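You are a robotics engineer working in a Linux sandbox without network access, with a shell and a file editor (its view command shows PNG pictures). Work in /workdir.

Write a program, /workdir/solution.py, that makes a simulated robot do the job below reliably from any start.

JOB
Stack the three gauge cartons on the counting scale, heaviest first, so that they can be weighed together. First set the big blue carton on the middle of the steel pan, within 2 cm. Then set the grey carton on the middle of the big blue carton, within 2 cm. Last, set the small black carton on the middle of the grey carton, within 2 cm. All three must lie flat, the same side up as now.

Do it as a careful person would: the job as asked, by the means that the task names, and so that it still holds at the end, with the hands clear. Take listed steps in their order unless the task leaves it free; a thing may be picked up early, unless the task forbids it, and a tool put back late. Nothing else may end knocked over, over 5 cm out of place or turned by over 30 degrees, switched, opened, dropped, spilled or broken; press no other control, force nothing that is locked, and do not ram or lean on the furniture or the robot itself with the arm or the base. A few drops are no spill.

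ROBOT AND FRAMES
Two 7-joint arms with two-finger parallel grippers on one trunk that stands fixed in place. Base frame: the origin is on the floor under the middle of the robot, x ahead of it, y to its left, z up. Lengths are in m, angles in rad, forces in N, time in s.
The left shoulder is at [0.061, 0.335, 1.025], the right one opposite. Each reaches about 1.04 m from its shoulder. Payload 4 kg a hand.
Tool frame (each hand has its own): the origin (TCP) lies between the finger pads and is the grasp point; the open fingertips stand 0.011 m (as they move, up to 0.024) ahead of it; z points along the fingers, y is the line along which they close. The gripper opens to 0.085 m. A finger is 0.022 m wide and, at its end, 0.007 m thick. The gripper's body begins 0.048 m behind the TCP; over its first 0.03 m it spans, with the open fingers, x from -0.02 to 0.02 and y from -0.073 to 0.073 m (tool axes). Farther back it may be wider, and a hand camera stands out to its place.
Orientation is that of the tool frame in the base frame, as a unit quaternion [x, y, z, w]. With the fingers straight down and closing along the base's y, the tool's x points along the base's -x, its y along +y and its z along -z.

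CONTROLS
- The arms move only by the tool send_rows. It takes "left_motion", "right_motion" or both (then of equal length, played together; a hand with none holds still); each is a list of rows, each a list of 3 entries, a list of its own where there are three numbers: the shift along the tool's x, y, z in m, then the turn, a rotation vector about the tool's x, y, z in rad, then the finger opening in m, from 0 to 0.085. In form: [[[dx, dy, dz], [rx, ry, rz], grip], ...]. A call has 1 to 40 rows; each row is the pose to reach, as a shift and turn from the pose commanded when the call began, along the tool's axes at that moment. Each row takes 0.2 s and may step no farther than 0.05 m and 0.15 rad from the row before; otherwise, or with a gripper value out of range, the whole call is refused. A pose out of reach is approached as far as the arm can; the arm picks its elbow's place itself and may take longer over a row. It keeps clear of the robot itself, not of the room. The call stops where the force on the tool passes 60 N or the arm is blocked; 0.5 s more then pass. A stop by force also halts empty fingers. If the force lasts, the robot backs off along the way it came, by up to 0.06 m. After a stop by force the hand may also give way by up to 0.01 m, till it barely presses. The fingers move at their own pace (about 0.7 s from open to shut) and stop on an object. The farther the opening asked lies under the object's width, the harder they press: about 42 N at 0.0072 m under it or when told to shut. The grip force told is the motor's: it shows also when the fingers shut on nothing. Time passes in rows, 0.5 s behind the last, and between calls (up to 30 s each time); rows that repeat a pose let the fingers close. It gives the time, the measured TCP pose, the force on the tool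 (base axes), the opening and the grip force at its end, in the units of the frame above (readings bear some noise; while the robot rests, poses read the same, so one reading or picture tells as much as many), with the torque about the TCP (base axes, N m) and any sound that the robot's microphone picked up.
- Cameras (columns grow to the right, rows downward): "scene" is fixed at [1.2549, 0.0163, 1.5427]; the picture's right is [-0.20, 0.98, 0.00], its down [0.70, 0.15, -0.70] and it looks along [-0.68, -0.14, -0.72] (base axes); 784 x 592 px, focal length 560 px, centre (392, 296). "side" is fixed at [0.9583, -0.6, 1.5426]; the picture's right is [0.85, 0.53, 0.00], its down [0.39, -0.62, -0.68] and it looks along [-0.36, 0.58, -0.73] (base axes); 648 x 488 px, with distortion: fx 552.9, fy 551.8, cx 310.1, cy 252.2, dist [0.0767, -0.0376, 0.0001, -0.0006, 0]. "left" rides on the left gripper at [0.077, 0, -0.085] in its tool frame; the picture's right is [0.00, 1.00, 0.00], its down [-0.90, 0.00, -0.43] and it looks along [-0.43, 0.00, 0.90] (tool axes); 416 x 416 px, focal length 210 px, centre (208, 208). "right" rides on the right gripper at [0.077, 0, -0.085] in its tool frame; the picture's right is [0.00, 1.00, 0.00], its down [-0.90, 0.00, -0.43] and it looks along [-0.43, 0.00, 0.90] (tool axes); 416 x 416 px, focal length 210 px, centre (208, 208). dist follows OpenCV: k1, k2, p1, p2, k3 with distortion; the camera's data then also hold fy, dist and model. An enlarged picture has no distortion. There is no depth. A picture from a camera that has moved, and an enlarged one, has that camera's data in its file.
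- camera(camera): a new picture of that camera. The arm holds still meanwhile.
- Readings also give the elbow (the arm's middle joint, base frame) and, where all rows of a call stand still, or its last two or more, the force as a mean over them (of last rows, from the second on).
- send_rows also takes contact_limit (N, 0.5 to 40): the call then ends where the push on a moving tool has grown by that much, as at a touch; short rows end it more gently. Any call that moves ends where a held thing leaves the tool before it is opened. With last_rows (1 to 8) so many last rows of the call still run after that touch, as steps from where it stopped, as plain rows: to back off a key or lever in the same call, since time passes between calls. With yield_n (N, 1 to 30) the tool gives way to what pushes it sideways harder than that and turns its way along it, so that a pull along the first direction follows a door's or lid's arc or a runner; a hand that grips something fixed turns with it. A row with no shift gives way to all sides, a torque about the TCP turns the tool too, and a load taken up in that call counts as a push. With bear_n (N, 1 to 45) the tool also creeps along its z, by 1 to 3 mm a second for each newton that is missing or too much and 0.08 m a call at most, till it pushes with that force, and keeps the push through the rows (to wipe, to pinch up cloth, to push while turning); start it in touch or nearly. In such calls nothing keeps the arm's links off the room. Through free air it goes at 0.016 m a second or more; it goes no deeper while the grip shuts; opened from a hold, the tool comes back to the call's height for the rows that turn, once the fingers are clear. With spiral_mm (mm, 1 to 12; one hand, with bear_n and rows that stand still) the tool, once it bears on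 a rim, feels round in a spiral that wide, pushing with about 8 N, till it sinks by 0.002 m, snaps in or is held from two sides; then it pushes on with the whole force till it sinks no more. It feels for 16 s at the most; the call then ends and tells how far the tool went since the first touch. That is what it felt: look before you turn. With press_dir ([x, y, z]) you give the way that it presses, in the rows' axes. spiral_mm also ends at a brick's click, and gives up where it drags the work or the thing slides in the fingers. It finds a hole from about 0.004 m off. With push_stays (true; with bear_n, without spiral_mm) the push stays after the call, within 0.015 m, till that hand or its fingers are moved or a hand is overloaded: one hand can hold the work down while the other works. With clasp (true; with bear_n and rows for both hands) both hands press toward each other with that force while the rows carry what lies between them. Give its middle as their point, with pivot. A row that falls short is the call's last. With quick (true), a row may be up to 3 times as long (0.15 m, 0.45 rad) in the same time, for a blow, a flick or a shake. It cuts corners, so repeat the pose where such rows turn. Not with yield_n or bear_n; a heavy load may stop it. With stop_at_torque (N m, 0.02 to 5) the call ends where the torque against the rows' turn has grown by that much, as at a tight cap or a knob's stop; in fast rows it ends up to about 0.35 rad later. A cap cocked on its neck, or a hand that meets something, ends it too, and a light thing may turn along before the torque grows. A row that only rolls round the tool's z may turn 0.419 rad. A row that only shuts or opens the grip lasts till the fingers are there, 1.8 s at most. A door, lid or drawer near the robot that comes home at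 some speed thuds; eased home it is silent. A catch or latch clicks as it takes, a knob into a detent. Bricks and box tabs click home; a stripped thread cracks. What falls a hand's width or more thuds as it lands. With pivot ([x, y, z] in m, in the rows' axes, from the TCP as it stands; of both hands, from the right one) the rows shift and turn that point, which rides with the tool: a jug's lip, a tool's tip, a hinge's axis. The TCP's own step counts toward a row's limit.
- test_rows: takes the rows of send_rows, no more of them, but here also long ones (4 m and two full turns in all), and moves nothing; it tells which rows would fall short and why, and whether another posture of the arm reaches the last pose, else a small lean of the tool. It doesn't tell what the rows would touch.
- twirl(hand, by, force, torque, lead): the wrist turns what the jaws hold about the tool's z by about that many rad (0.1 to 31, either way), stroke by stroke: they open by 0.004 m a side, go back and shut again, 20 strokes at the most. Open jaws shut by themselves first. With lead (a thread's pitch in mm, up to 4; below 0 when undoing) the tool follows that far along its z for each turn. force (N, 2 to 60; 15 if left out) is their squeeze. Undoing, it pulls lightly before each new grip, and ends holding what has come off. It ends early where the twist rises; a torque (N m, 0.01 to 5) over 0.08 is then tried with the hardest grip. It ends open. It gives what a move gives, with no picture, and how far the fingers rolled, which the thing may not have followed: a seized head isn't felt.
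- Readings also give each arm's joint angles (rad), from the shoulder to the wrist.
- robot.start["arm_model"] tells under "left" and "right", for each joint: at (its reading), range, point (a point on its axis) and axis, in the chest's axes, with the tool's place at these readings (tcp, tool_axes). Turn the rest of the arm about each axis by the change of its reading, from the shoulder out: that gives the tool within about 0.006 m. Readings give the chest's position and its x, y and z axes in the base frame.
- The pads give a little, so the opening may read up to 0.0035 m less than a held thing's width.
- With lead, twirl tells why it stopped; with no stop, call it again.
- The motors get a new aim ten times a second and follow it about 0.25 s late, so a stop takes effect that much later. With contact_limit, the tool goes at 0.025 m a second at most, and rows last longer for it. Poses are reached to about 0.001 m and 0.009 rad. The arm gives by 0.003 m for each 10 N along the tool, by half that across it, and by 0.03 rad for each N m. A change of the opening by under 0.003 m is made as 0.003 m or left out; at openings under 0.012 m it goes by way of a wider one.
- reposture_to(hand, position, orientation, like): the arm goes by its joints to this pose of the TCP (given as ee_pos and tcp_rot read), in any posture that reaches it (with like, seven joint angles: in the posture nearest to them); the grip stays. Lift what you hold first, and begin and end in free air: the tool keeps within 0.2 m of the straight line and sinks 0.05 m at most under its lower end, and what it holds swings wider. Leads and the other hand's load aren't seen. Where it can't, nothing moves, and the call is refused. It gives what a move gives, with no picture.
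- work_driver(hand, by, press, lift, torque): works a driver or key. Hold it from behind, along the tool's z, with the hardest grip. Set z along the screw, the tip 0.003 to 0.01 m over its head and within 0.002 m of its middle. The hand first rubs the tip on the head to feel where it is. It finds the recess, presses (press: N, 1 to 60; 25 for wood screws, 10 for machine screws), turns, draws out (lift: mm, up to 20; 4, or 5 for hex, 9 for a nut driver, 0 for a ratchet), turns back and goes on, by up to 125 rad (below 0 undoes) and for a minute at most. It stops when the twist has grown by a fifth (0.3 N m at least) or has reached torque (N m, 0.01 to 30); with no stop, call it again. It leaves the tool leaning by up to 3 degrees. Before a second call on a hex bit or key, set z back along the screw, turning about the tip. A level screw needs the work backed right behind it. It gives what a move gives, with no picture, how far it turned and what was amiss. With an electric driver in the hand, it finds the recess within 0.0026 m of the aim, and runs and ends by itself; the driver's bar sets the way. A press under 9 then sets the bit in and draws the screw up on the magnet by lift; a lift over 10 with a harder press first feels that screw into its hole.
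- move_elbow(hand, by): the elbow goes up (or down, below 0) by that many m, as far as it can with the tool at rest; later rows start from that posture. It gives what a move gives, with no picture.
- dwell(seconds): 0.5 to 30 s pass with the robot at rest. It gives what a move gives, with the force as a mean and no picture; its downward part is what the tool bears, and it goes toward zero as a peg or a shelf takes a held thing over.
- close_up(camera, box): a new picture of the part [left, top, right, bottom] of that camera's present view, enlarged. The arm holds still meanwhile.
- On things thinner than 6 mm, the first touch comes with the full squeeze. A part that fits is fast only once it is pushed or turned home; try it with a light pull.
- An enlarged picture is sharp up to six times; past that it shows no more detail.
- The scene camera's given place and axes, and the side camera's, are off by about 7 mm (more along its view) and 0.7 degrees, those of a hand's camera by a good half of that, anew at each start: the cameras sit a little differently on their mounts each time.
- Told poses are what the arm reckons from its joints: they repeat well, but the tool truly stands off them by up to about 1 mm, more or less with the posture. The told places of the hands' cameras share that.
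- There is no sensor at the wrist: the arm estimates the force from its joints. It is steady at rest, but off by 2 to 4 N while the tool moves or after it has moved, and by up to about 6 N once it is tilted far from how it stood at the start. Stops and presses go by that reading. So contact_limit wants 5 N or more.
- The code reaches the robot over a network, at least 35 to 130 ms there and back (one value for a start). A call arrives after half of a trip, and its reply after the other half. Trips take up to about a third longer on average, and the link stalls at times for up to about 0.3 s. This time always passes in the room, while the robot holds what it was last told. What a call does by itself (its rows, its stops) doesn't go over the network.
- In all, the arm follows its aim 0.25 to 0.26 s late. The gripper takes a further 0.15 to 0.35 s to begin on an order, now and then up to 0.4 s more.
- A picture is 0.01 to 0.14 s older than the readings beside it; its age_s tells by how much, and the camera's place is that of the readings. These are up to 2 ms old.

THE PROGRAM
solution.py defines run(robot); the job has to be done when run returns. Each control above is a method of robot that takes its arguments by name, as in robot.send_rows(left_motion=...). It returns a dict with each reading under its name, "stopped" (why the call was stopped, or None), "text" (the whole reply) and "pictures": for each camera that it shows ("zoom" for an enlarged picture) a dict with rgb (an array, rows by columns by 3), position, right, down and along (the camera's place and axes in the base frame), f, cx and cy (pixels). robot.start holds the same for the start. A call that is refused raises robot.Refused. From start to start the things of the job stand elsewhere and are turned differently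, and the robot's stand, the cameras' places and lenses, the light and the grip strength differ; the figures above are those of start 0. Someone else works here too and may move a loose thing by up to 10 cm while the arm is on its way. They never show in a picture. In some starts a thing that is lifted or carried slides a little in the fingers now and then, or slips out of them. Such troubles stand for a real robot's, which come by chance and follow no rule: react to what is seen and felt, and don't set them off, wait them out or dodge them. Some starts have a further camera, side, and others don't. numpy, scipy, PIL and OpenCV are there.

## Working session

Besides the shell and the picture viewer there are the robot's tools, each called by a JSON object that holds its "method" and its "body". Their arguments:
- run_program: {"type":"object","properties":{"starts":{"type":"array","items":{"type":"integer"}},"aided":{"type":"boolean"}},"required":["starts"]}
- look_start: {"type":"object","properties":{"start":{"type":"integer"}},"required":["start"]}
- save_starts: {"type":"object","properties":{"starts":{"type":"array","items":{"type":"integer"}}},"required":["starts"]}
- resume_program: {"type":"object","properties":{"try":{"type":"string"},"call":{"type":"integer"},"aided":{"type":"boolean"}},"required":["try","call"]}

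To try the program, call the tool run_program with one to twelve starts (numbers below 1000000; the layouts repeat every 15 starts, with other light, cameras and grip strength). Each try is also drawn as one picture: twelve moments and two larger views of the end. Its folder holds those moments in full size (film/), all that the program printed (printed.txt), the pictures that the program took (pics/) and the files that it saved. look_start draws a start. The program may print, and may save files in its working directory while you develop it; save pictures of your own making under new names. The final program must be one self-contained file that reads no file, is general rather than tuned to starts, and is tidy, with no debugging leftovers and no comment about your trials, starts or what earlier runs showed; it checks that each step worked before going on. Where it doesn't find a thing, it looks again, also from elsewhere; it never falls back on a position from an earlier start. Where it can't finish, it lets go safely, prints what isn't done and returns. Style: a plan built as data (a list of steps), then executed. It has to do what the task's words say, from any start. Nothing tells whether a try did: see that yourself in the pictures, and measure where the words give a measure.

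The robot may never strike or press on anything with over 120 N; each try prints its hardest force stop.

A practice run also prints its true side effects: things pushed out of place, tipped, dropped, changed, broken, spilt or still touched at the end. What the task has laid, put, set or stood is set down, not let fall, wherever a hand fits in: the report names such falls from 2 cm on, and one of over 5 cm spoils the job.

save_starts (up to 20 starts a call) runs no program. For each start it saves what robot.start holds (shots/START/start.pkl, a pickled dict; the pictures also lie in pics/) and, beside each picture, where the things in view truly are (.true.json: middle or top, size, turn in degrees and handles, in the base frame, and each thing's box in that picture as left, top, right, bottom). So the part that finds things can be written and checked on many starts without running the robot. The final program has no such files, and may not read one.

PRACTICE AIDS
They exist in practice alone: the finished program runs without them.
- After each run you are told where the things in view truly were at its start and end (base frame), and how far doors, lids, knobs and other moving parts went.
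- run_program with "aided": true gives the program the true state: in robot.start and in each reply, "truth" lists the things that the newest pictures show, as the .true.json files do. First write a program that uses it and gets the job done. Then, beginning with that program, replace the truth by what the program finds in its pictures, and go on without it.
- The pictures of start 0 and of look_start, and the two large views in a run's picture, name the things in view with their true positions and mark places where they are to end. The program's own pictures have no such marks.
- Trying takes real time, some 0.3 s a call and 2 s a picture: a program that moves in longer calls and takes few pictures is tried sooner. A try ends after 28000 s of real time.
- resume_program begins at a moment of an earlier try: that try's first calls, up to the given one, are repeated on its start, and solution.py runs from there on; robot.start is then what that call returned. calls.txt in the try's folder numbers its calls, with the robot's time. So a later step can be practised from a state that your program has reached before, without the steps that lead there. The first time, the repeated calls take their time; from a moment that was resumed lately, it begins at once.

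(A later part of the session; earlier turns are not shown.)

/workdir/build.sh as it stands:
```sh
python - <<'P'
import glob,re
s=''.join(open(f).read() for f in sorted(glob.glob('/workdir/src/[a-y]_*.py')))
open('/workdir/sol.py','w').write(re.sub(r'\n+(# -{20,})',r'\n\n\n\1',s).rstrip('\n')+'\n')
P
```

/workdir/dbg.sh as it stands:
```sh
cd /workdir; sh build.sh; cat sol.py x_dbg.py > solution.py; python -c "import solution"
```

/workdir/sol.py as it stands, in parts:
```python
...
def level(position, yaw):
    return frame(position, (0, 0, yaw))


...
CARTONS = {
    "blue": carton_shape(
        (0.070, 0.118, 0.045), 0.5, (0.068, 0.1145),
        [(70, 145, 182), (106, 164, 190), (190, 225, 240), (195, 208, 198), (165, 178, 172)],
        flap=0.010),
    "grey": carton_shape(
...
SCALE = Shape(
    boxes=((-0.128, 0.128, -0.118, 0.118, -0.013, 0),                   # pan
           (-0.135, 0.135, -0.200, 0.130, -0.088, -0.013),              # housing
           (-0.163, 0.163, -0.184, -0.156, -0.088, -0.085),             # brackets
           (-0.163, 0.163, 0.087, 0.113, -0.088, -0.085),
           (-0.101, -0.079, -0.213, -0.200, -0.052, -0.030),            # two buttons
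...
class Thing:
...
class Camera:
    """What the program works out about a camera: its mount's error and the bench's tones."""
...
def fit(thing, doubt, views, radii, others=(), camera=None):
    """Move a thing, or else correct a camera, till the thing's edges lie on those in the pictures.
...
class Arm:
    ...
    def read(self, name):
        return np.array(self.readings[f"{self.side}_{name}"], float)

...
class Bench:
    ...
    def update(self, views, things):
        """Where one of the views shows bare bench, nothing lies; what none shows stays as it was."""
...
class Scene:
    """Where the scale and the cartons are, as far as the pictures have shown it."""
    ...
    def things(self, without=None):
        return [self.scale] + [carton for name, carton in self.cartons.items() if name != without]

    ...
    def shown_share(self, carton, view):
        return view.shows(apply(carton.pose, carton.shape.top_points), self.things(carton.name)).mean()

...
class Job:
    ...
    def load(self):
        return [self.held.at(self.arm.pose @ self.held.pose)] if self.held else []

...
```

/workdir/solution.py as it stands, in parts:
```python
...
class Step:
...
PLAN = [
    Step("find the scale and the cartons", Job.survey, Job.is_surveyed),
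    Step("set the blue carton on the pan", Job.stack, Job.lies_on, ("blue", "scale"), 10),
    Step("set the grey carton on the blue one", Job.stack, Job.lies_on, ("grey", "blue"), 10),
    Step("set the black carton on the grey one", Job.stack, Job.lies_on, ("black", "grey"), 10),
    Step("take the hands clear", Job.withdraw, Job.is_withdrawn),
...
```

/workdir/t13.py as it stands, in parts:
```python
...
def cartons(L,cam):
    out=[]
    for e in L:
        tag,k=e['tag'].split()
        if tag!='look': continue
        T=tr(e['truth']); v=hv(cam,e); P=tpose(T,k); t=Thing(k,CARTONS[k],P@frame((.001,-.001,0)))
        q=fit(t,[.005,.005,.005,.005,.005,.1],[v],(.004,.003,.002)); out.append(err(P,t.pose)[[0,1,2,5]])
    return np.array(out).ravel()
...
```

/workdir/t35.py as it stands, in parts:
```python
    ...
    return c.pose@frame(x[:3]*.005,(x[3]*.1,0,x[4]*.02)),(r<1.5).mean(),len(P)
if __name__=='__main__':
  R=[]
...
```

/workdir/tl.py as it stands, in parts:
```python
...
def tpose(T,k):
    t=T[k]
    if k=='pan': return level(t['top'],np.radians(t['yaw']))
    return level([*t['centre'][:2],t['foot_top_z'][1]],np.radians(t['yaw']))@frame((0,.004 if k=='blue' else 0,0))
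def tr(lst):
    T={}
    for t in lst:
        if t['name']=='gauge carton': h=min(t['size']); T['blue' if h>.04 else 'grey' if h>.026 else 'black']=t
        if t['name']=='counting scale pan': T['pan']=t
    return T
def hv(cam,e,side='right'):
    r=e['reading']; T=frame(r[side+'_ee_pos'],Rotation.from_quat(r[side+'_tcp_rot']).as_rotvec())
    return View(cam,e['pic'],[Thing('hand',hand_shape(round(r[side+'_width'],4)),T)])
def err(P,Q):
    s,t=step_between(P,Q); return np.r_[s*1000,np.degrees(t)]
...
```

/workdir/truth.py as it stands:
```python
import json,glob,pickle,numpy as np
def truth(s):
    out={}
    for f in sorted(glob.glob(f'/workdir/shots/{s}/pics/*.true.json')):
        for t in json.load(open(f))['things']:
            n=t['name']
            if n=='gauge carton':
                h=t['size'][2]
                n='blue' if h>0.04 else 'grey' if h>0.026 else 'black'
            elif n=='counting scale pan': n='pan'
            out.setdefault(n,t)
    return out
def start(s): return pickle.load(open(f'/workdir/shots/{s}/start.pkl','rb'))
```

View /workdir/runs/018_start212/film.png

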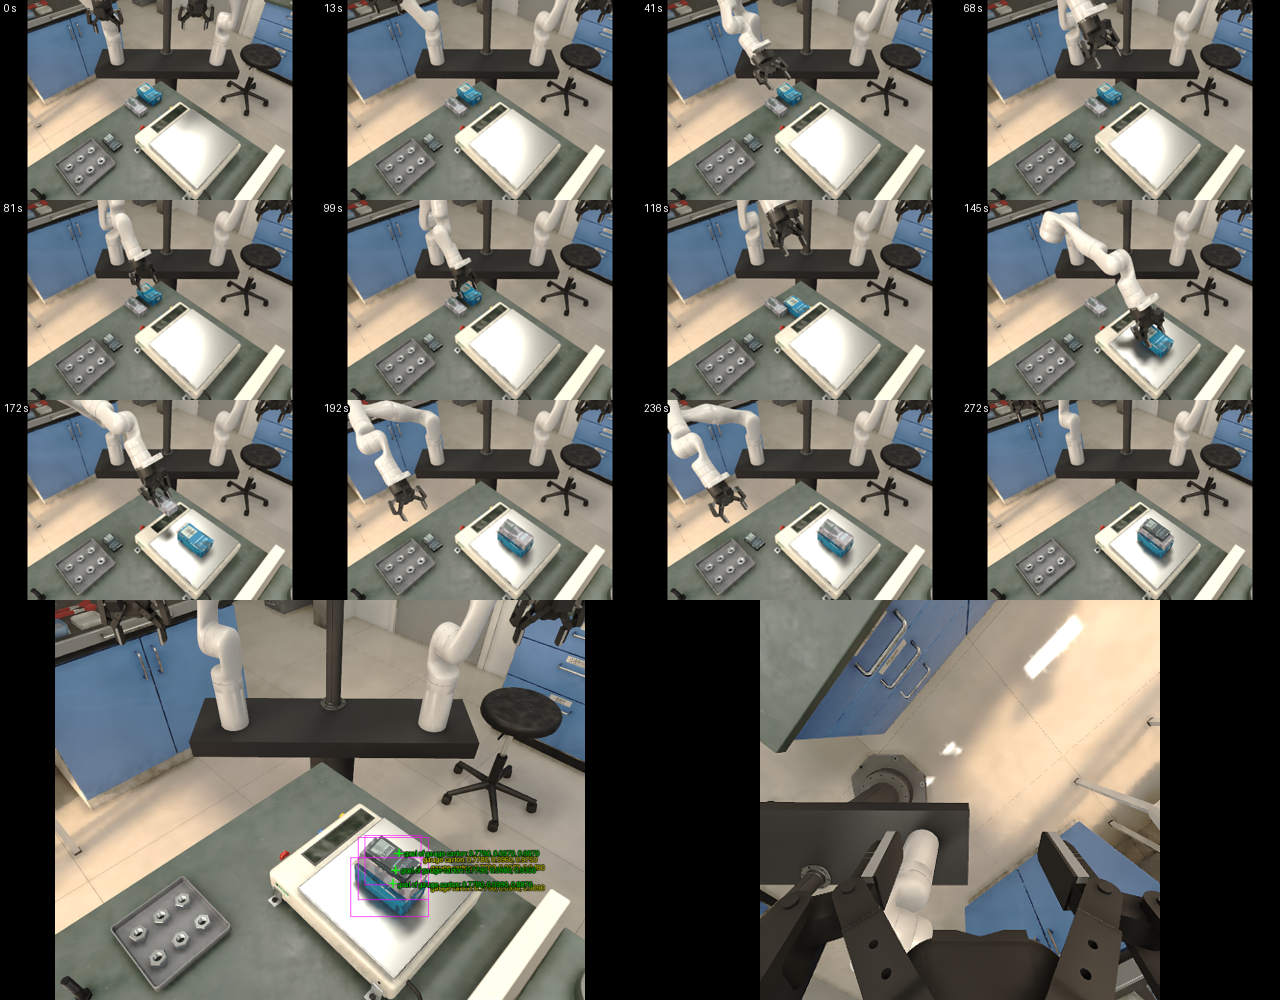

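```bash
cd /workdir && cat runs/*/printed.txt | sed -e 's/^set the \([a-z]*\) carton[^:]*: /\1: /' -e 's/row [0-9]* (\(left\|right\) hand)/row N/' -e 's/the \(left\|right\) arm/the arm/' | cut -c1-140 | sort | uniq -c | sort -rn | head -40; ls runs/028_start246; cat runs/028_start246/solution.py | head -30; cat runs/028_start246/printed.txt | head -30
```

```text
     24 grey: the arm did not arrive (stopped in row N: the held thing left the tool; the commanded pose is now the measured one)
     24 blue: the blue carton is no longer where it was
     21 blue: the arm did not arrive (stopped in row N: the held thing left the tool; the commanded pose is now the measured one)
     19 grey: the grey carton is no longer where it was
     16 black: the arm did not arrive (stopped in row N: the held thing left the tool; the commanded pose is now the measured one)
     10 every row is in reach
      7 grey: the arm cannot carry the grey carton with this grasp
      7 black: the black carton is no longer where it was
      6 done
      6   File "solution.py", line 1464, in f
      6     def f(self,*a,**k): say(n.upper(),show(self,a),f'cpu{time.process_time()-c0:.0f}'); return o(self,*a,**k)
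      6                                                                                                ~^^^^^^^^^^^^^
      5 left_grasp_force: 0.1
      5     {'name': 'gauge carton', 'centre': [0.701, -0.372, 0.809], 'size': [0.049, 0.09, 0.018], 'yaw': -45.0, 'tilt': 0, 'foot_top_z': [0.8, 0.
      5     {'name': 'gauge carton', 'centre': [0.677, -0.28, 0.809], 'size': [0.049, 0.09, 0.018], 'yaw': -45.0, 'tilt': 0, 'foot_top_z': [0.8, 0.8
      4 grey: injected
      4 chest axes: [[1.0, 0.0, 0.0], [0.0, 1.0, 0.0], [0.0, 0.0, 1.0]]
      4 Traceback (most recent call last):
      4 INJECT support
      4 INJECT blue seems off
      4 INJECT blue off
      4 INJECT black off
      4 <run_path>.Setback: the arm did not arrive (out of reach)
      4   File "solution.py", line 656, in move
      4   File "solution.py", line 1271, in put_down
      4   File "solution.py", line 1056, in travel
      4     ~~~~~~~~~~~~~^^^^^
      4     ~~~~~~~~~~~^^^^^^^^^^^^^^^^^^^^^^^^^^^^^^^^^^^^
      4     self.travel(raised(self.tool_for(goal), HOVER))
      4     self.arm.move(way)
      4     raise Setback(f"the {self.side} arm did not arrive ({stopped or 'out of reach'})")
      4 
      3 right_grasp_force: 0.0
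      3 right joints allow a turn about the tool's z of: [3.665, -2.618]
      3 left_width: 0.0853
      3 left_tcp_rot: [0.0, 1.0, 0.0, 0.0]
      3 left_elbow: [-0.0069, 0.4809, 1.412]
      3 chest position: [-0.0001, -0.0001, 1.0247]
      3 chest axes: [[1.0, 0.0, -0.0001], [0.0, 1.0, 0.0], [0.0001, 0.0, 1.0]]
      2 right_width: 0.0852
calls.txt
film
film.png
pics
printed.txt
solution.py
def run(robot):
    s=robot.start
    print({k:s.get(k) for k in ('t','stopped','right_ee_pos','right_width','right_grasp_force','heard')})
    s=robot.dwell(seconds=2)
    r=robot.camera(camera='side')
    print([t for t in r.get('truth',[]) if 'carton' in t['name']])
{'t': 189.2, 'stopped': 'stopped in row 5 (right hand): the held thing left the tool; the commanded pose is now the measured one', 'right_ee_pos': [0.7012, -0.0548, 0.999], 'right_width': 0.044, 'right_grasp_force': 0.1, 'heard': None}
[{'name': 'gauge carton', 'centre': [0.842, 0.097, 0.91], 'size': [0.07, 0.13, 0.045], 'yaw': -59.0, 'tilt': 0, 'foot_top_z': [0.887, 0.932]}, {'name': 'gauge carton', 'centre': [0.643, -0.075, 0.844], 'size': [0.05, 0.12, 0.034], 'yaw': -55.0, 'tilt': 29, 'foot_top_z': [0.8, 0.888]}, {'name': 'gauge carton', 'centre': [0.677, -0.196, 0.809], 'size': [0.049, 0.09, 0.018], 'yaw': -45.0, 'tilt': 0, 'foot_top_z': [0.8, 0.818]}]
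```

```bash
cd /workdir && python - <<'P'
from PIL import Image
ims=[Image.open(f'runs/027_start246/pics/{n}_right.png').resize((624,624),Image.LANCZOS) for n in (134,141,144,147,151,155)]
W=Image.new('RGB',(624*3,624*2))
for i,m in enumerate(ims): W.paste(m,(624*(i%3),624*(i//3)))
W.save('/tmp/l246.png')
P
cat runs/027_start246/pics/134_right.json
```

```text
{"position": [0.641, -0.0963, 1.0581], "right": [0.574, -0.8189, -0.0058], "down": [-0.7929, -0.5541, -0.2537], "along": [0.2045, 0.1502, -0.9672], "f": 210.0, "cx": 208.0, "cy": 208.0, "age_s": 0.047}
```

View /tmp/l246.png

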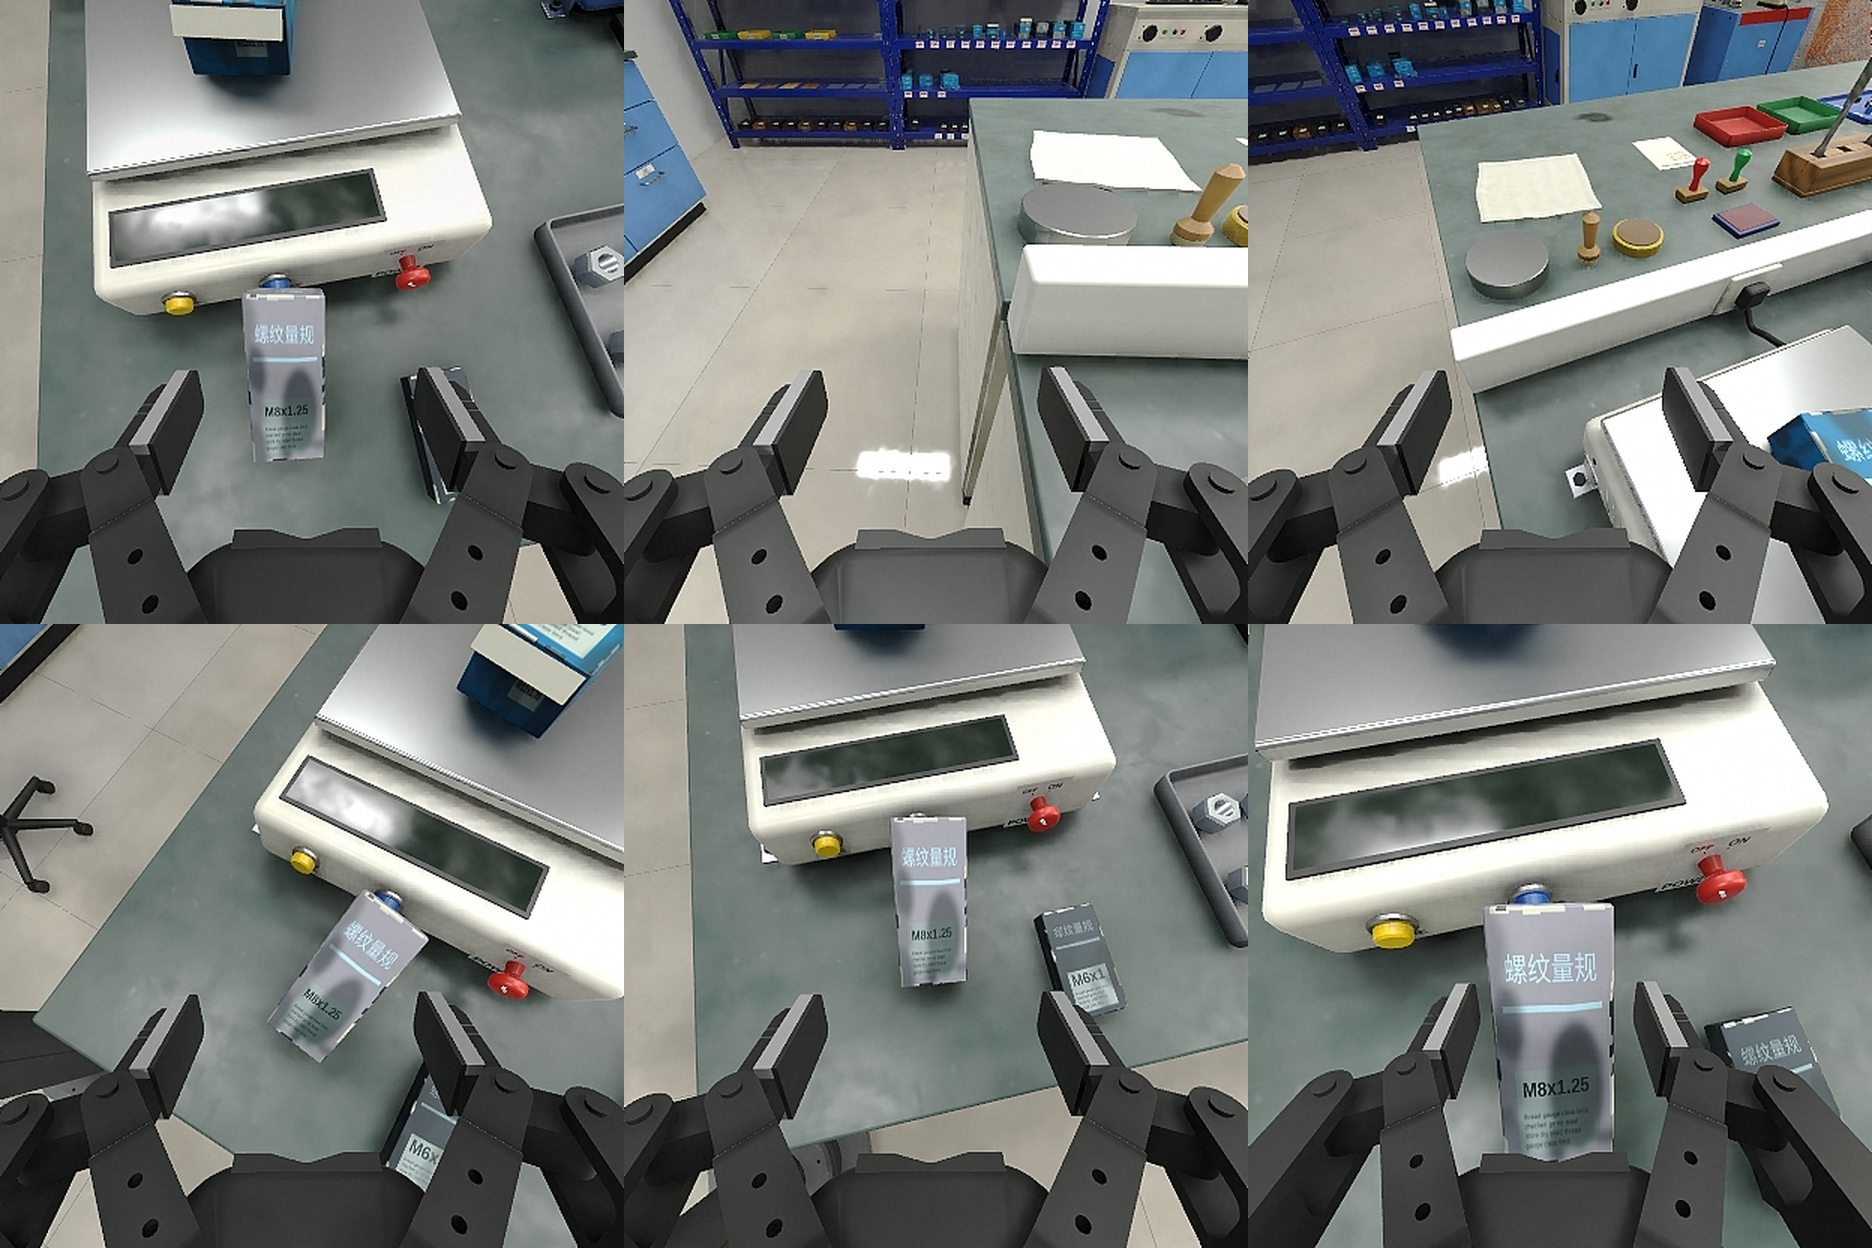

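```bash
cd /workdir && sh dbg.sh && cat >> solution.py <<'P'

_run3=run
def run(robot):
    PLAN[:]=[Step(p.what,p.do,p.is_done,p.arguments,min(p.tries,2)) for p in PLAN]
    _run3(robot)
P
cat rep.py; ls *.py
```

```text
import sys,glob,re
for d in sorted(glob.glob(f'/workdir/runs/{sys.argv[1]}_*'),key=lambda d:int(d.split('start')[-1])):
    L=open(d+'/dbg.txt').read().splitlines(); print('==',d.split('/')[-1],L[-1])
    for l in L:
        s=l.strip(); m=re.search(r'slide\[(.*)\]',s)
        big=m and max(abs(float(v)) for v in m.group(1).split())>float(sys.argv[2] if len(sys.argv)>2 else 7)
        if s.startswith(('!','TEST','DRAG')) or 'NONE' in s or big or 'left the tool' in s and s.startswith('send') or s.startswith('PICK') and len(sys.argv)>3: print('  ',s[:170])
dev.py
drop_test.py
ed.py
good_v1.py
good_v2.py
good_v3.py
grips.py
ik.py
rep.py
sol.py
sol_before_tidy.py
solution.py
t1.py
t10.py
t11.py
t12.py
t13.py
t14.py
t15.py
t16.py
t17.py
t18.py
t19.py
t2.py
t20.py
t21.py
t22.py
t23.py
t24.py
t25.py
t26.py
t27.py
t28.py
t29.py
t3.py
t30.py
t31.py
t32.py
t33.py
t34.py
t35.py
t36.py
t4.py
t5.py
t6.py
t7.py
t8.py
t9.py
tl.py
truth.py
v1.py
x_cal.py
x_dbg.py
x_inj.py
```

{"method": "resume_program", "body": {"try": "027_start246", "call": 109, "aided": true}}

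```text
start 246: the program ran to its end; ended at 384 s after 125 calls; force stops 0; side effects: none; picture: runs/029_start246/film.png
truly, at the start (base frame, m): gauge carton middle [0.505, -0.027, 0.822], turned -45.0 degrees; counting scale pan top [0.848, 0.099, 0.888], turned -45.0 degrees; gauge carton middle [0.646, -0.114, 0.817], turned -45.0 degrees; gauge carton middle [0.677, -0.196, 0.809], turned -45.0 degrees; counting scale tare button middle [0.639, 0.017, 0.847], slid to -0.0 (shut 0.0, open 0.003); counting scale one piece button middle [0.688, -0.033, 0.847], slid to -0.0 (shut 0.0, open 0.003); counting scale power switch middle [0.753, -0.109, 0.845], turned to 0.0 degrees (shut 0.0, open 70.0); large hex nut middle [0.819, -0.29, 0.812], turned -70.0 degrees
truly, at the end (base frame, m): gauge carton middle [0.842, 0.097, 0.909], turned -59.0 degrees; counting scale pan top [0.848, 0.099, 0.887], turned -45.0 degrees; gauge carton middle [0.849, 0.103, 0.949], turned -62.0 degrees; gauge carton middle [0.847, 0.103, 0.975], turned -64.0 degrees
truly, parts that move: counting scale tare button slides from 0 (shut) to 3 (open) mm: -0 at the start, -0 to -0 on the way, -0 at the end; counting scale one piece button slides from 0 (shut) to 3 (open) mm: -0 at the start, -0 to -0 on the way, -0 at the end; counting scale power switch turns from 0 (shut) to 70 (open) degrees: 0 at the start, 0 to 0 on the way, -0 at the end; scale pan slides from -2 (shut) to 6 (open) mm: 0.7 at the start, 0.7 to 1.6 on the way, 1.2 at the end; first sorting bench top drawer slides from 0 (shut) to 380 (open) mm: 0 at the start, 0 to 0 on the way, 0 at the end
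set the black carton on the grey one: the right arm did not arrive (stopped in row 6 (right hand): the held thing left the tool; the commanded pose is now the measured one)
```

```bash
cd /workdir && grep -v "pic#" runs/029_start246/dbg.txt | cut -c1-200 | head -70
```

```text
PARK left cpu0
PARK right cpu0
    repo l t201 [ 413.7  -17.7 1225. ] w 0.0851 g 0.0 f [0.9, -0.7, -0.4] 
  reposture True [-0.9  0.4 -2.1  1.8  0.8  0.7 -0.6]
PARK left cpu4
    repo l t212 [ 300.5  450.4 1149.8] w 0.0851 g 0.0 f [-0.9, -0.1, 0.2] 
  reposture True [-0.7 -0.2 -0.1  1.7 -0.1  1.5  0.6]
  inspect False None [0. 0. 0. 0. 0. 0.]
PARK right cpu4
    repo r t217 [ 297.8 -449.8 1149.9] w 0.0851 g 0.0 f [0.0, 0.4, 0.4] 
  reposture True [-0.4 -0.2  0.1  1.7 -0.   1.5  0.5]
    repo l t220 [ 560.9  335.1 1225.6] w 0.0851 g 0.0 f [-0.2, 0.6, 0.2] 
  reposture True [-0.2 -0.1 -0.1  1.8 -0.1  0.6  0.1]
PARK left cpu8
    repo l t229 [ 300.4  450.4 1150.1] w 0.0851 g 0.0 f [-1.2, 2.4, 0.5] 
  reposture True [-0.6 -0.2 -0.1  1.7 -0.1  1.5  0.6]
    repo r t235 [ 626.2   -3.2 1185.6] w 0.0851 g 0.1 f [-0.5, -0.7, -0.5] 
  reposture True [ 0.1  0.6 -1.1  1.1  1.1  1.3 -0.9]
  measure blue [844.9  99.  932.2] yaw-59 err[-0.2 -0.5 -0.3] tilt 0/0
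  measure grey NONE
  measure grey NONE
  measure black NONE
  measure black [ 676.7 -196.2  817.2] yaw-47 err[-0.1 -0.4 -0.8] tilt 0/0
  inspect True [847.7  98.3 887.2] [ 1.4 -1.  -6.  -3.6  1.4 11.7]
FIND grey cpu29
  measure grey NONE
  measure grey [719.  -29.4 906. ] yaw-71 err[ 0.8 -1.8 -2.8] tilt 12/5
  measure grey [717.1 -29.8 907.6] yaw-71 err[ 0.5 -3.1 -1. ] tilt 12/6
  measure blue [844.1  97.8 932.2] yaw-60 err[ 0.4 -1.8 -0.3] tilt 0/0
PICK grey right tilt44 [ 0.  -4.7 -2.2] w3.08 open0.065 out[0. 0. 0.] goal[844.1  97.8 966.2] cpu33
  measure grey [713.5 -29.8 921.2] yaw-72 err[ 0.4 -8.  12.2] tilt 12/0
    send r t293 [708.8 -32.1 918.5] w 0.0652 g 0.1 f [1.2, 0.2, -0.8] 
  feel_down False -0.5
  measure grey [714.8 -32.9 921.2] yaw-70 err[ 3.4 -7.9 12.2] tilt 12/0
    send r t295 [708.7 -32.2 919. ] w 0.0507 g 15.0 f [1.1, -0.1, -0.4] 
    send r t297 [708.7 -31.4 953.5] w 0.0507 g 14.8 f [0.8, -0.7, -3.8] 
    send r t298 [708.8 -31.8 988.4] w 0.0507 g 14.0 f [1.7, -1.0, -3.2] 
    send r t300 [ 717.6  -22.5 1004.2] w 0.0507 g 14.2 f [0.3, -0.9, -4.0] 
  check_hold grey err[ 3.6 -8.  12.6] tilt 12/1 slide[ 0.  -0.1  0.   0.3 -0.2  0. ]
  measure blue [844.6  98.1 932.2] yaw-59 err[ 0.4 -1.2 -0.3] tilt 0/0
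PUT_DOWN [844.1  97.8 966.2] cpu34
    send r t303 [838.3  96.9 987.4] w 0.0504 g 14.7 f [0.2, -1.5, -3.9] 
  check_hold grey err[ 3.2 -8.8 13.1] tilt 8/3 slide[-0.  -0.1  0.9 -2.2  0.4 -0.7]
    send r t305 [838.2  97.8 988.8] w 0.0504 g 15.0 f [2.0, -0.5, -5.0] 
  check_hold grey err[ 3.1 -8.7 13.2] tilt 10/0 slide[ 0.1 -0.2  1.1 -2.2  0.2 -0.6]
    send r t308 [837.9  97.7 982. ] w 0.0504 g 13.9 f [2.5, -0.7, -1.9] 
    send r t310 [838.5  97.8 977.4] w 0.0504 g 13.9 f [2.5, -0.9, -0.8] stopped in row 9 (right hand): the force on the tool changed by as much as was asked; the 
    send r t312 [838.   97.5 975.9] w 0.0501 g 13.2 f [0.9, 0.3, -1.0] stopped in row 6 (right hand): the force on the tool changed by as much as was asked; the 
    send r t313 [838.1  97.3 975.5] w 0.0501 g 12.5 f [0.1, -0.6, -0.7] stopped in row 6 (right hand): the force on the tool changed by as much as was asked; the 
  feel_down True 24.8
FIND grey cpu36
  measure grey [846.  102.3 966.2] yaw-63 err[-0.7 -3.   0.2] tilt 0/0
FIND black cpu36
  measure black [ 676.8 -197.1  817.2] yaw-44 err[ 0.6 -0.9 -0.8] tilt 0/0
PICK black right tilt44 [ 0.  -7.1  7.9] w2.66 open0.064 out[0. 0. 0.] goal[846.  102.3 984.2] cpu37
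  measure black [ 676.3 -196.8  817.2] yaw-45 err[ 0.1 -1.1 -0.8] tilt 0/0
    send r t331 [ 671.5 -201.1  824.6] w 0.0644 g 0.0 f [0.1, -1.4, -0.7] 
  feel_down False -0.6
  measure black [ 676.3 -197.4  817.2] yaw-45 err[ 0.4 -1.5 -0.8] tilt 0/0
    send r t333 [ 671.8 -201.6  825. ] w 0.0484 g 14.5 f [1.0, -1.2, 0.9] 
    send r t334 [ 672. -201.  859.] w 0.0484 g 14.5 f [-0.4, -2.5, -2.4] 
    send r t337 [ 672.1 -201.4 1017.3] w 0.0484 g 14.4 f [1.1, -2.0, -3.2] 
    send r t338 [ 729.4  -98.  1026.2] w 0.0437 g 0.0 f [0.2, -0.9, -0.3] stopped in row 6 (right hand): the held thing left the tool; the commanded pose is now the ('heard', 'thud')
  !move: the right arm did not arrive (stopped in row 6 (right hand): the held thing left the tool; the commanded pose is now the measured one)
RECOVER  cpu37
FIND black cpu37
  measure black NONE
  measure black [ 690.1 -152.9  817.2] yaw-28 err[-0.8 -0.3 -0.8] tilt 0/0
  measure black [ 690.3 -153.2  817.2] yaw-28 err[-0.6 -0.5 -0.8] tilt 0/0
PICK black right tilt44 [ 0.  -7.1  7.9] w2.66 open0.064 out[0. 0. 0.] goal[846.  102.3 984.2] cpu39
```

View /workdir/runs/029_start246/film.png

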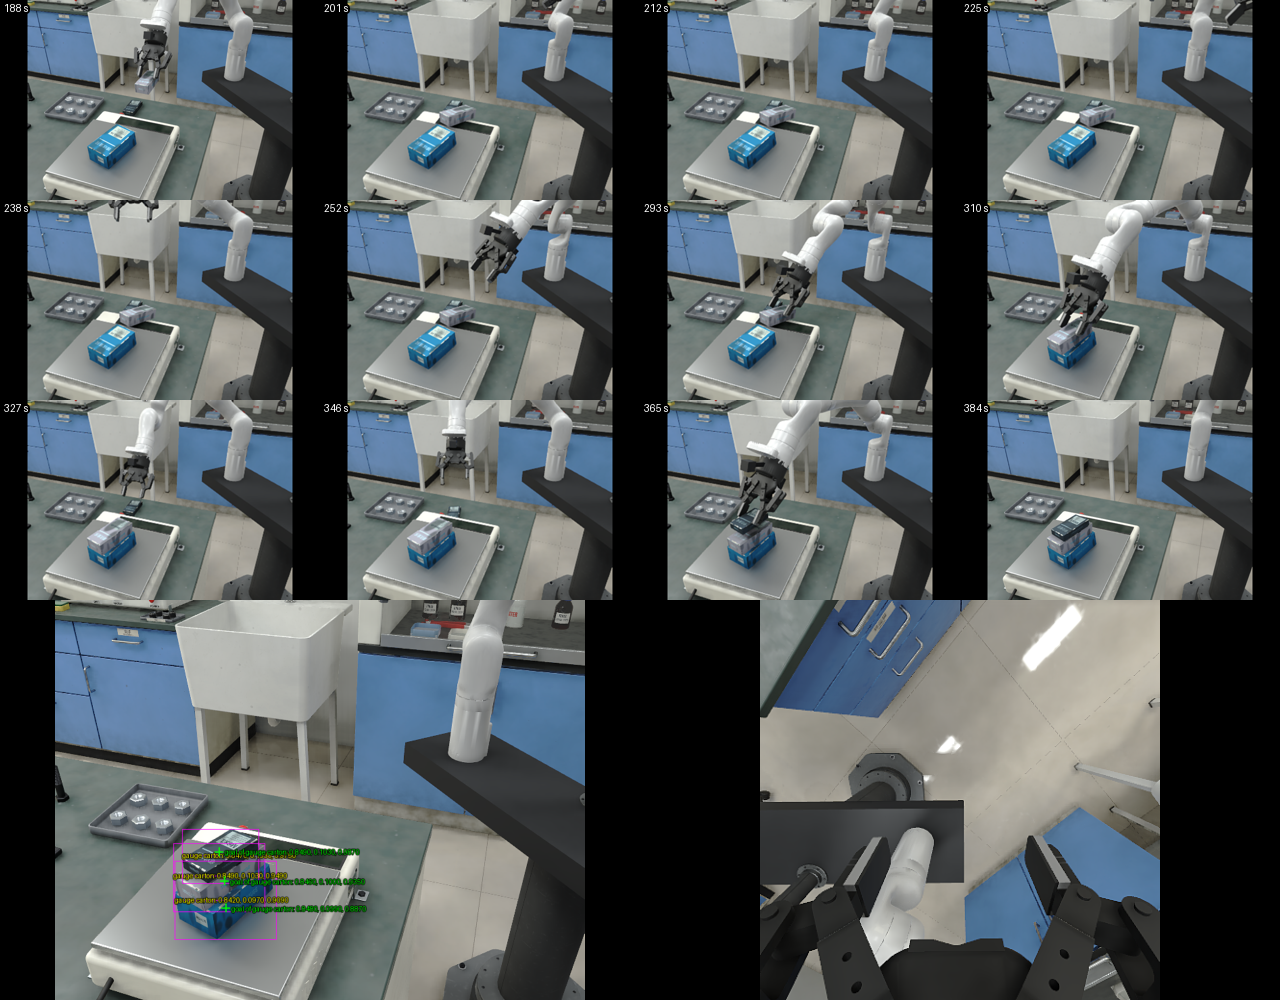

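```bash
cd /workdir && cp good_v3.py solution.py && ls runs/*/log.pkl | wc -l && cat tl.py | head -60; sed -n 1,60p t36.py
```

```text
93
from sol import *
from truth import *
from dev import sheet
import time,sys,pickle
np.set_printoptions(precision=1,suppress=True,linewidth=200)
def tpose(T,k):
    t=T[k]
    if k=='pan': return level(t['top'],np.radians(t['yaw']))
    return level([*t['centre'][:2],t['foot_top_z'][1]],np.radians(t['yaw']))@frame((0,.004 if k=='blue' else 0,0))
def tr(lst):
    T={}
    for t in lst:
        if t['name']=='gauge carton': h=min(t['size']); T['blue' if h>.04 else 'grey' if h>.026 else 'black']=t
        if t['name']=='counting scale pan': T['pan']=t
    return T
def hv(cam,e,side='right'):
    r=e['reading']; T=frame(r[side+'_ee_pos'],Rotation.from_quat(r[side+'_tcp_rot']).as_rotvec())
    return View(cam,e['pic'],[Thing('hand',hand_shape(round(r[side+'_width'],4)),T)])
def err(P,Q):
    s,t=step_between(P,Q); return np.r_[s*1000,np.degrees(t)]
def fixed(d):
    parts=[p for h in('left','right') for p in Arm(None,h,d).parts]
    return [View(Camera(.006,.009),d['pictures'][c],parts) for c in('scene','side') if c in d['pictures']]
def benchpic(b):
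    o=np.zeros(b.strangeness.shape+(3,),np.uint8); f=np.isfinite(b.strangeness)
    o[f]=np.clip(b.strangeness[f]*700+70,0,255)[:,None]; o[~f]=(0,0,90); o[b.to_clutter==0]=(255,0,0); o[(b.to_edge>0)&(b.to_edge<.004)]=(0,255,0)
    return o[::-1]
from t35 import *
rng=np.random.default_rng(0); R=[]; t0=time.time(); synth=len(sys.argv)>1
def held(c0,v0,v,c,tool):
    P=locate_held(c0,v0,v,inverse(tool)@c.pose,tool)
    return (1,P) if P is not None else (0,c.pose)
    pivot=tool@frame((0,0,.008))
    G=[raised(pivot@frame(turn=(0,sw,0))@inverse(pivot)@c.pose,-sink) for sw,sink in itertools.product(turns(15,30),(0,.012))]
    return max((trace(c0,v0,v,g) for g in G),key=lambda s:s[0])
for d,i,k,ce,e,prev,hold in pickle.load(open('held.pkl','rb'))[::3 if synth else 1]:
    cam=Camera(.003,.005); cam.error=ce; tool=toolpose(e); c=Thing(k,CARTONS[k],tool@hold); t=tr(e['truth'])[k]; v=hv(cam,e,e['camera']); v0=hv(cam,prev,e['camera']); c0=c.at(toolpose(prev)@hold)
    er=lambda P:(apply(P,(0,-.004 if k=='blue' else 0,-c.shape.height/2))-t['centre'])@P[:3,:3]*1000
    share,P=held(c0,v0,v,c,tool)
    if synth:
        pivot=tool@frame((0,0,.008)); a,dy,dz=rng.uniform(-.5,.5),rng.uniform(-.015,.015),rng.uniform(-.01,0)
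        Q=raised(pivot@frame(turn=(0,a,0))@inverse(pivot)@P@frame((0,dy,0)),dz); pts=c.shape.top_points
        H=cv2.findHomography(v.project(apply(P,pts))-.5,v.project(apply(Q,pts))-.5)[0]
        e2=dict(e,pic=dict(e['pic'],rgb=cv2.warpPerspective(e['pic']['rgb'],H,(416,416),borderMode=cv2.BORDER_REPLICATE)))
        s2,P2=held(c0,v0,hv(cam,e2,e['camera']),c,tool); x=err(Q,P2); R.append((s2,abs(x[:3]).max(),abs(x[3]),np.degrees(a),dy*1e3,dz*1e3))
    else: R.append((d[5:],i,k,round(share,2),er(c.pose),er(P),t['tilt'],round(np.degrees(lean_of(P)))))
print('time each',(time.time()-t0)/len(R))
if synth:
    R=np.array(R); bad=(R[:,1]>4)|(R[:,2]>5); print(len(R),bad.sum(),'good shares',np.percentile(R[~bad,0],[0,5,25,50])*100); R[:,0]*=100; print(R[bad])
else:
  for k in CARTONS:
    E=np.array([r[5] for r in R if r[2]==k]); print(k,len(E),'mean',E.mean(0),'sd',E.std(0),'max',abs(E).max(0))
  print(np.percentile([r[3] for r in R],[0,1,5,25,50])*100)
  for r in R:
    if abs(r[5]).max()>3.5 or r[3]<.45 or abs(r[6]-r[7])>3: print(*r)
```

```bash
cd /workdir && cat > u1.py <<'P'
from tl import *
import glob,re,os
def cases(pattern,maxd=.3,tilted=False):
    for d in sorted(glob.glob(pattern)):
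        if not os.path.exists(d+'/log.pkl'): continue
        txt=open(d+'/dbg.txt').read(); m=re.search(r'inspect True \[(.*?)\] \[(.*?)\]',txt)
        if not m: continue
        L=pickle.load(open(d+'/log.pkl','rb'))
        if not L or not L[-1].get('truth'): continue
        last=[int(x) for x in re.findall(r'pic#(\d+)',txt[:m.start()])][-1]; side=L[last]['camera']
        ce=np.array(m.group(2).split(),float)/1000; sp=np.array(m.group(1).split(),float)/1000
        T={}
        for i,e in enumerate(L):
            now=tr(e['truth'] or []); T.update(now)
            if i<=last or e['camera']!=side or e['reading'][side+'_grasp_force']>3 or 'pan' not in T: continue
            for k in CARTONS:
                if k not in now: continue
                t=now[k]; dist=np.linalg.norm(np.subtract(t['centre'],e['pic']['position']))
                if dist<maxd and (t['tilt']>1)==tilted:
                    yield dict(run=d,i=i,k=k,ce=ce,sp=sp,T=dict(T),e=dict(camera=side,pic=e['pic'],reading={a:e['reading'][a] for a in e['reading'] if a.startswith(side)}),dist=dist)
def setup(c):
    cam=Camera(.003,.005); cam.error=c['ce']; v=hv(cam,c['e'],c['e']['camera'])
    sc=Scene.__new__(Scene); sc.scale=Thing('scale',SCALE,level(c['sp'],np.radians(c['T']['pan']['yaw']))); sc.cartons={}
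    class B: height=c['sp'][2]-SCALE.height
    sc.bench=B
    for k in CARTONS:
        if k in c['T'] and k!=c['k']: sc.cartons[k]=Thing(k,CARTONS[k],tpose(c['T'],k))
    return sc,v
if __name__=='__main__':
    C=[]
    for c in cases('runs/01[4-7]_*'):
        sc,v=setup(c); th=Thing(c['k'],CARTONS[c['k']],tpose(c['T'],c['k'])); c['shown']=sc.shown_share(th,v)
        if c['shown']>.6: C.append(c)
    print(len(C)); pickle.dump(C,open('flat.pkl','wb'))
P
time python u1.py
cat > u2.py <<'P'
from u1 import *
C=pickle.load(open('flat.pkl','rb')); R=[]
for c in C:
    sc,v=setup(c); k=c['k']; P=tpose(c['T'],k); th=Thing(k,CARTONS[k],P)
    s=fit(th,(.01,.01,.02,.4,.4,.05),[v],(.005,.003,.002),sc.things(k))
    R.append((k,c['dist'],c['shown'],s,*err(P,th.pose),c['run'],c['i']))
for k in CARTONS:
  for lo,hi in((0,.17),(.17,.21),(.21,.3)):
    E=np.array([r[3:10] for r in R if r[0]==k and lo<r[1]<hi and r[2]>.85])
    if len(E): print(k,lo,len(E),'share',np.percentile(E[:,0],[0,10,50])*100,'mean',E[:,1:].mean(0),'sd',E[:,1:].std(0),'max',abs(E[:,1:]).max(0))
P
time python u2.py
```

```text
578
blue 0 11 share [93.5 94.3 97.8] mean [ 0.9  1.2  0.   0.6 -3.6  0.5] sd [0.9 0.5 0.9 0.9 0.9 0.2] max [2.3 2.2 1.8 2.6 5.5 0.8]
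blue 0.17 19 share [37.  92.3 97.4] mean [ 1.5  0.9  0.2  0.5 -1.7 -0. ] sd [1.  1.5 1.9 2.9 3.1 0.6] max [3.8 4.2 5.7 9.8 7.  2. ]
blue 0.21 83 share [65.9 89.1 95.7] mean [ 1.4  0.7  1.6 -1.5  3.1  0.2] sd [0.8 1.  2.9 2.4 3.8 0.5] max [ 3.1  2.7 13.4  9.8  9.1  1.6]
grey 0 15 share [ 95.8  96.7 100. ] mean [ 1.  -0.3 -0.8  2.5  2.7 -0.2] sd [1.2 0.7 0.9 1.  2.  0.2] max [3.5 1.8 2.7 3.3 5.1 0.7]
grey 0.17 17 share [ 93.3  95.3 100. ] mean [ 1.  -0.8 -0.   2.4  3.  -0.1] sd [0.8 0.6 1.5 1.3 1.9 0.2] max [3.1 1.8 3.4 6.7 6.3 0.4]
grey 0.21 111 share [66.7 90.  96.7] mean [ 0.4 -0.4  0.7  1.1  0.9 -0.2] sd [1.  1.3 2.7 2.4 2.3 0.5] max [ 2.7  4.9 12.7  7.4 12.8  1.3]
black 0 37 share [ 90.   95.3 100. ] mean [ 0.7  0.2 -0.6 -2.2 -2.5  0.3] sd [1.1 0.8 1.5 2.  3.5 0.5] max [3.5 2.1 3.3 6.8 7.9 1.5]
black 0.17 40 share [87.5 91.9 96.9] mean [ 0.6  0.3 -0.2 -2.3 -0.5  0.2] sd [0.8 0.9 2.1 3.6 4.1 0.6] max [2.7 2.5 4.5 9.8 8.1 1.3]
black 0.21 95 share [84.4 93.8 96.9] mean [ 0.4 -1.4  4.4 -3.8 -3.5  0.2] sd [0.8 1.4 3.3 3.2 2.1 0.7] max [ 3.   5.1 12.   9.3  9.2  2. ]
real	0m5.161s
user	0m3.065s
sys	0m0.919s

real	0m15.670s
user	0m15.603s
sys	0m0.198s
```

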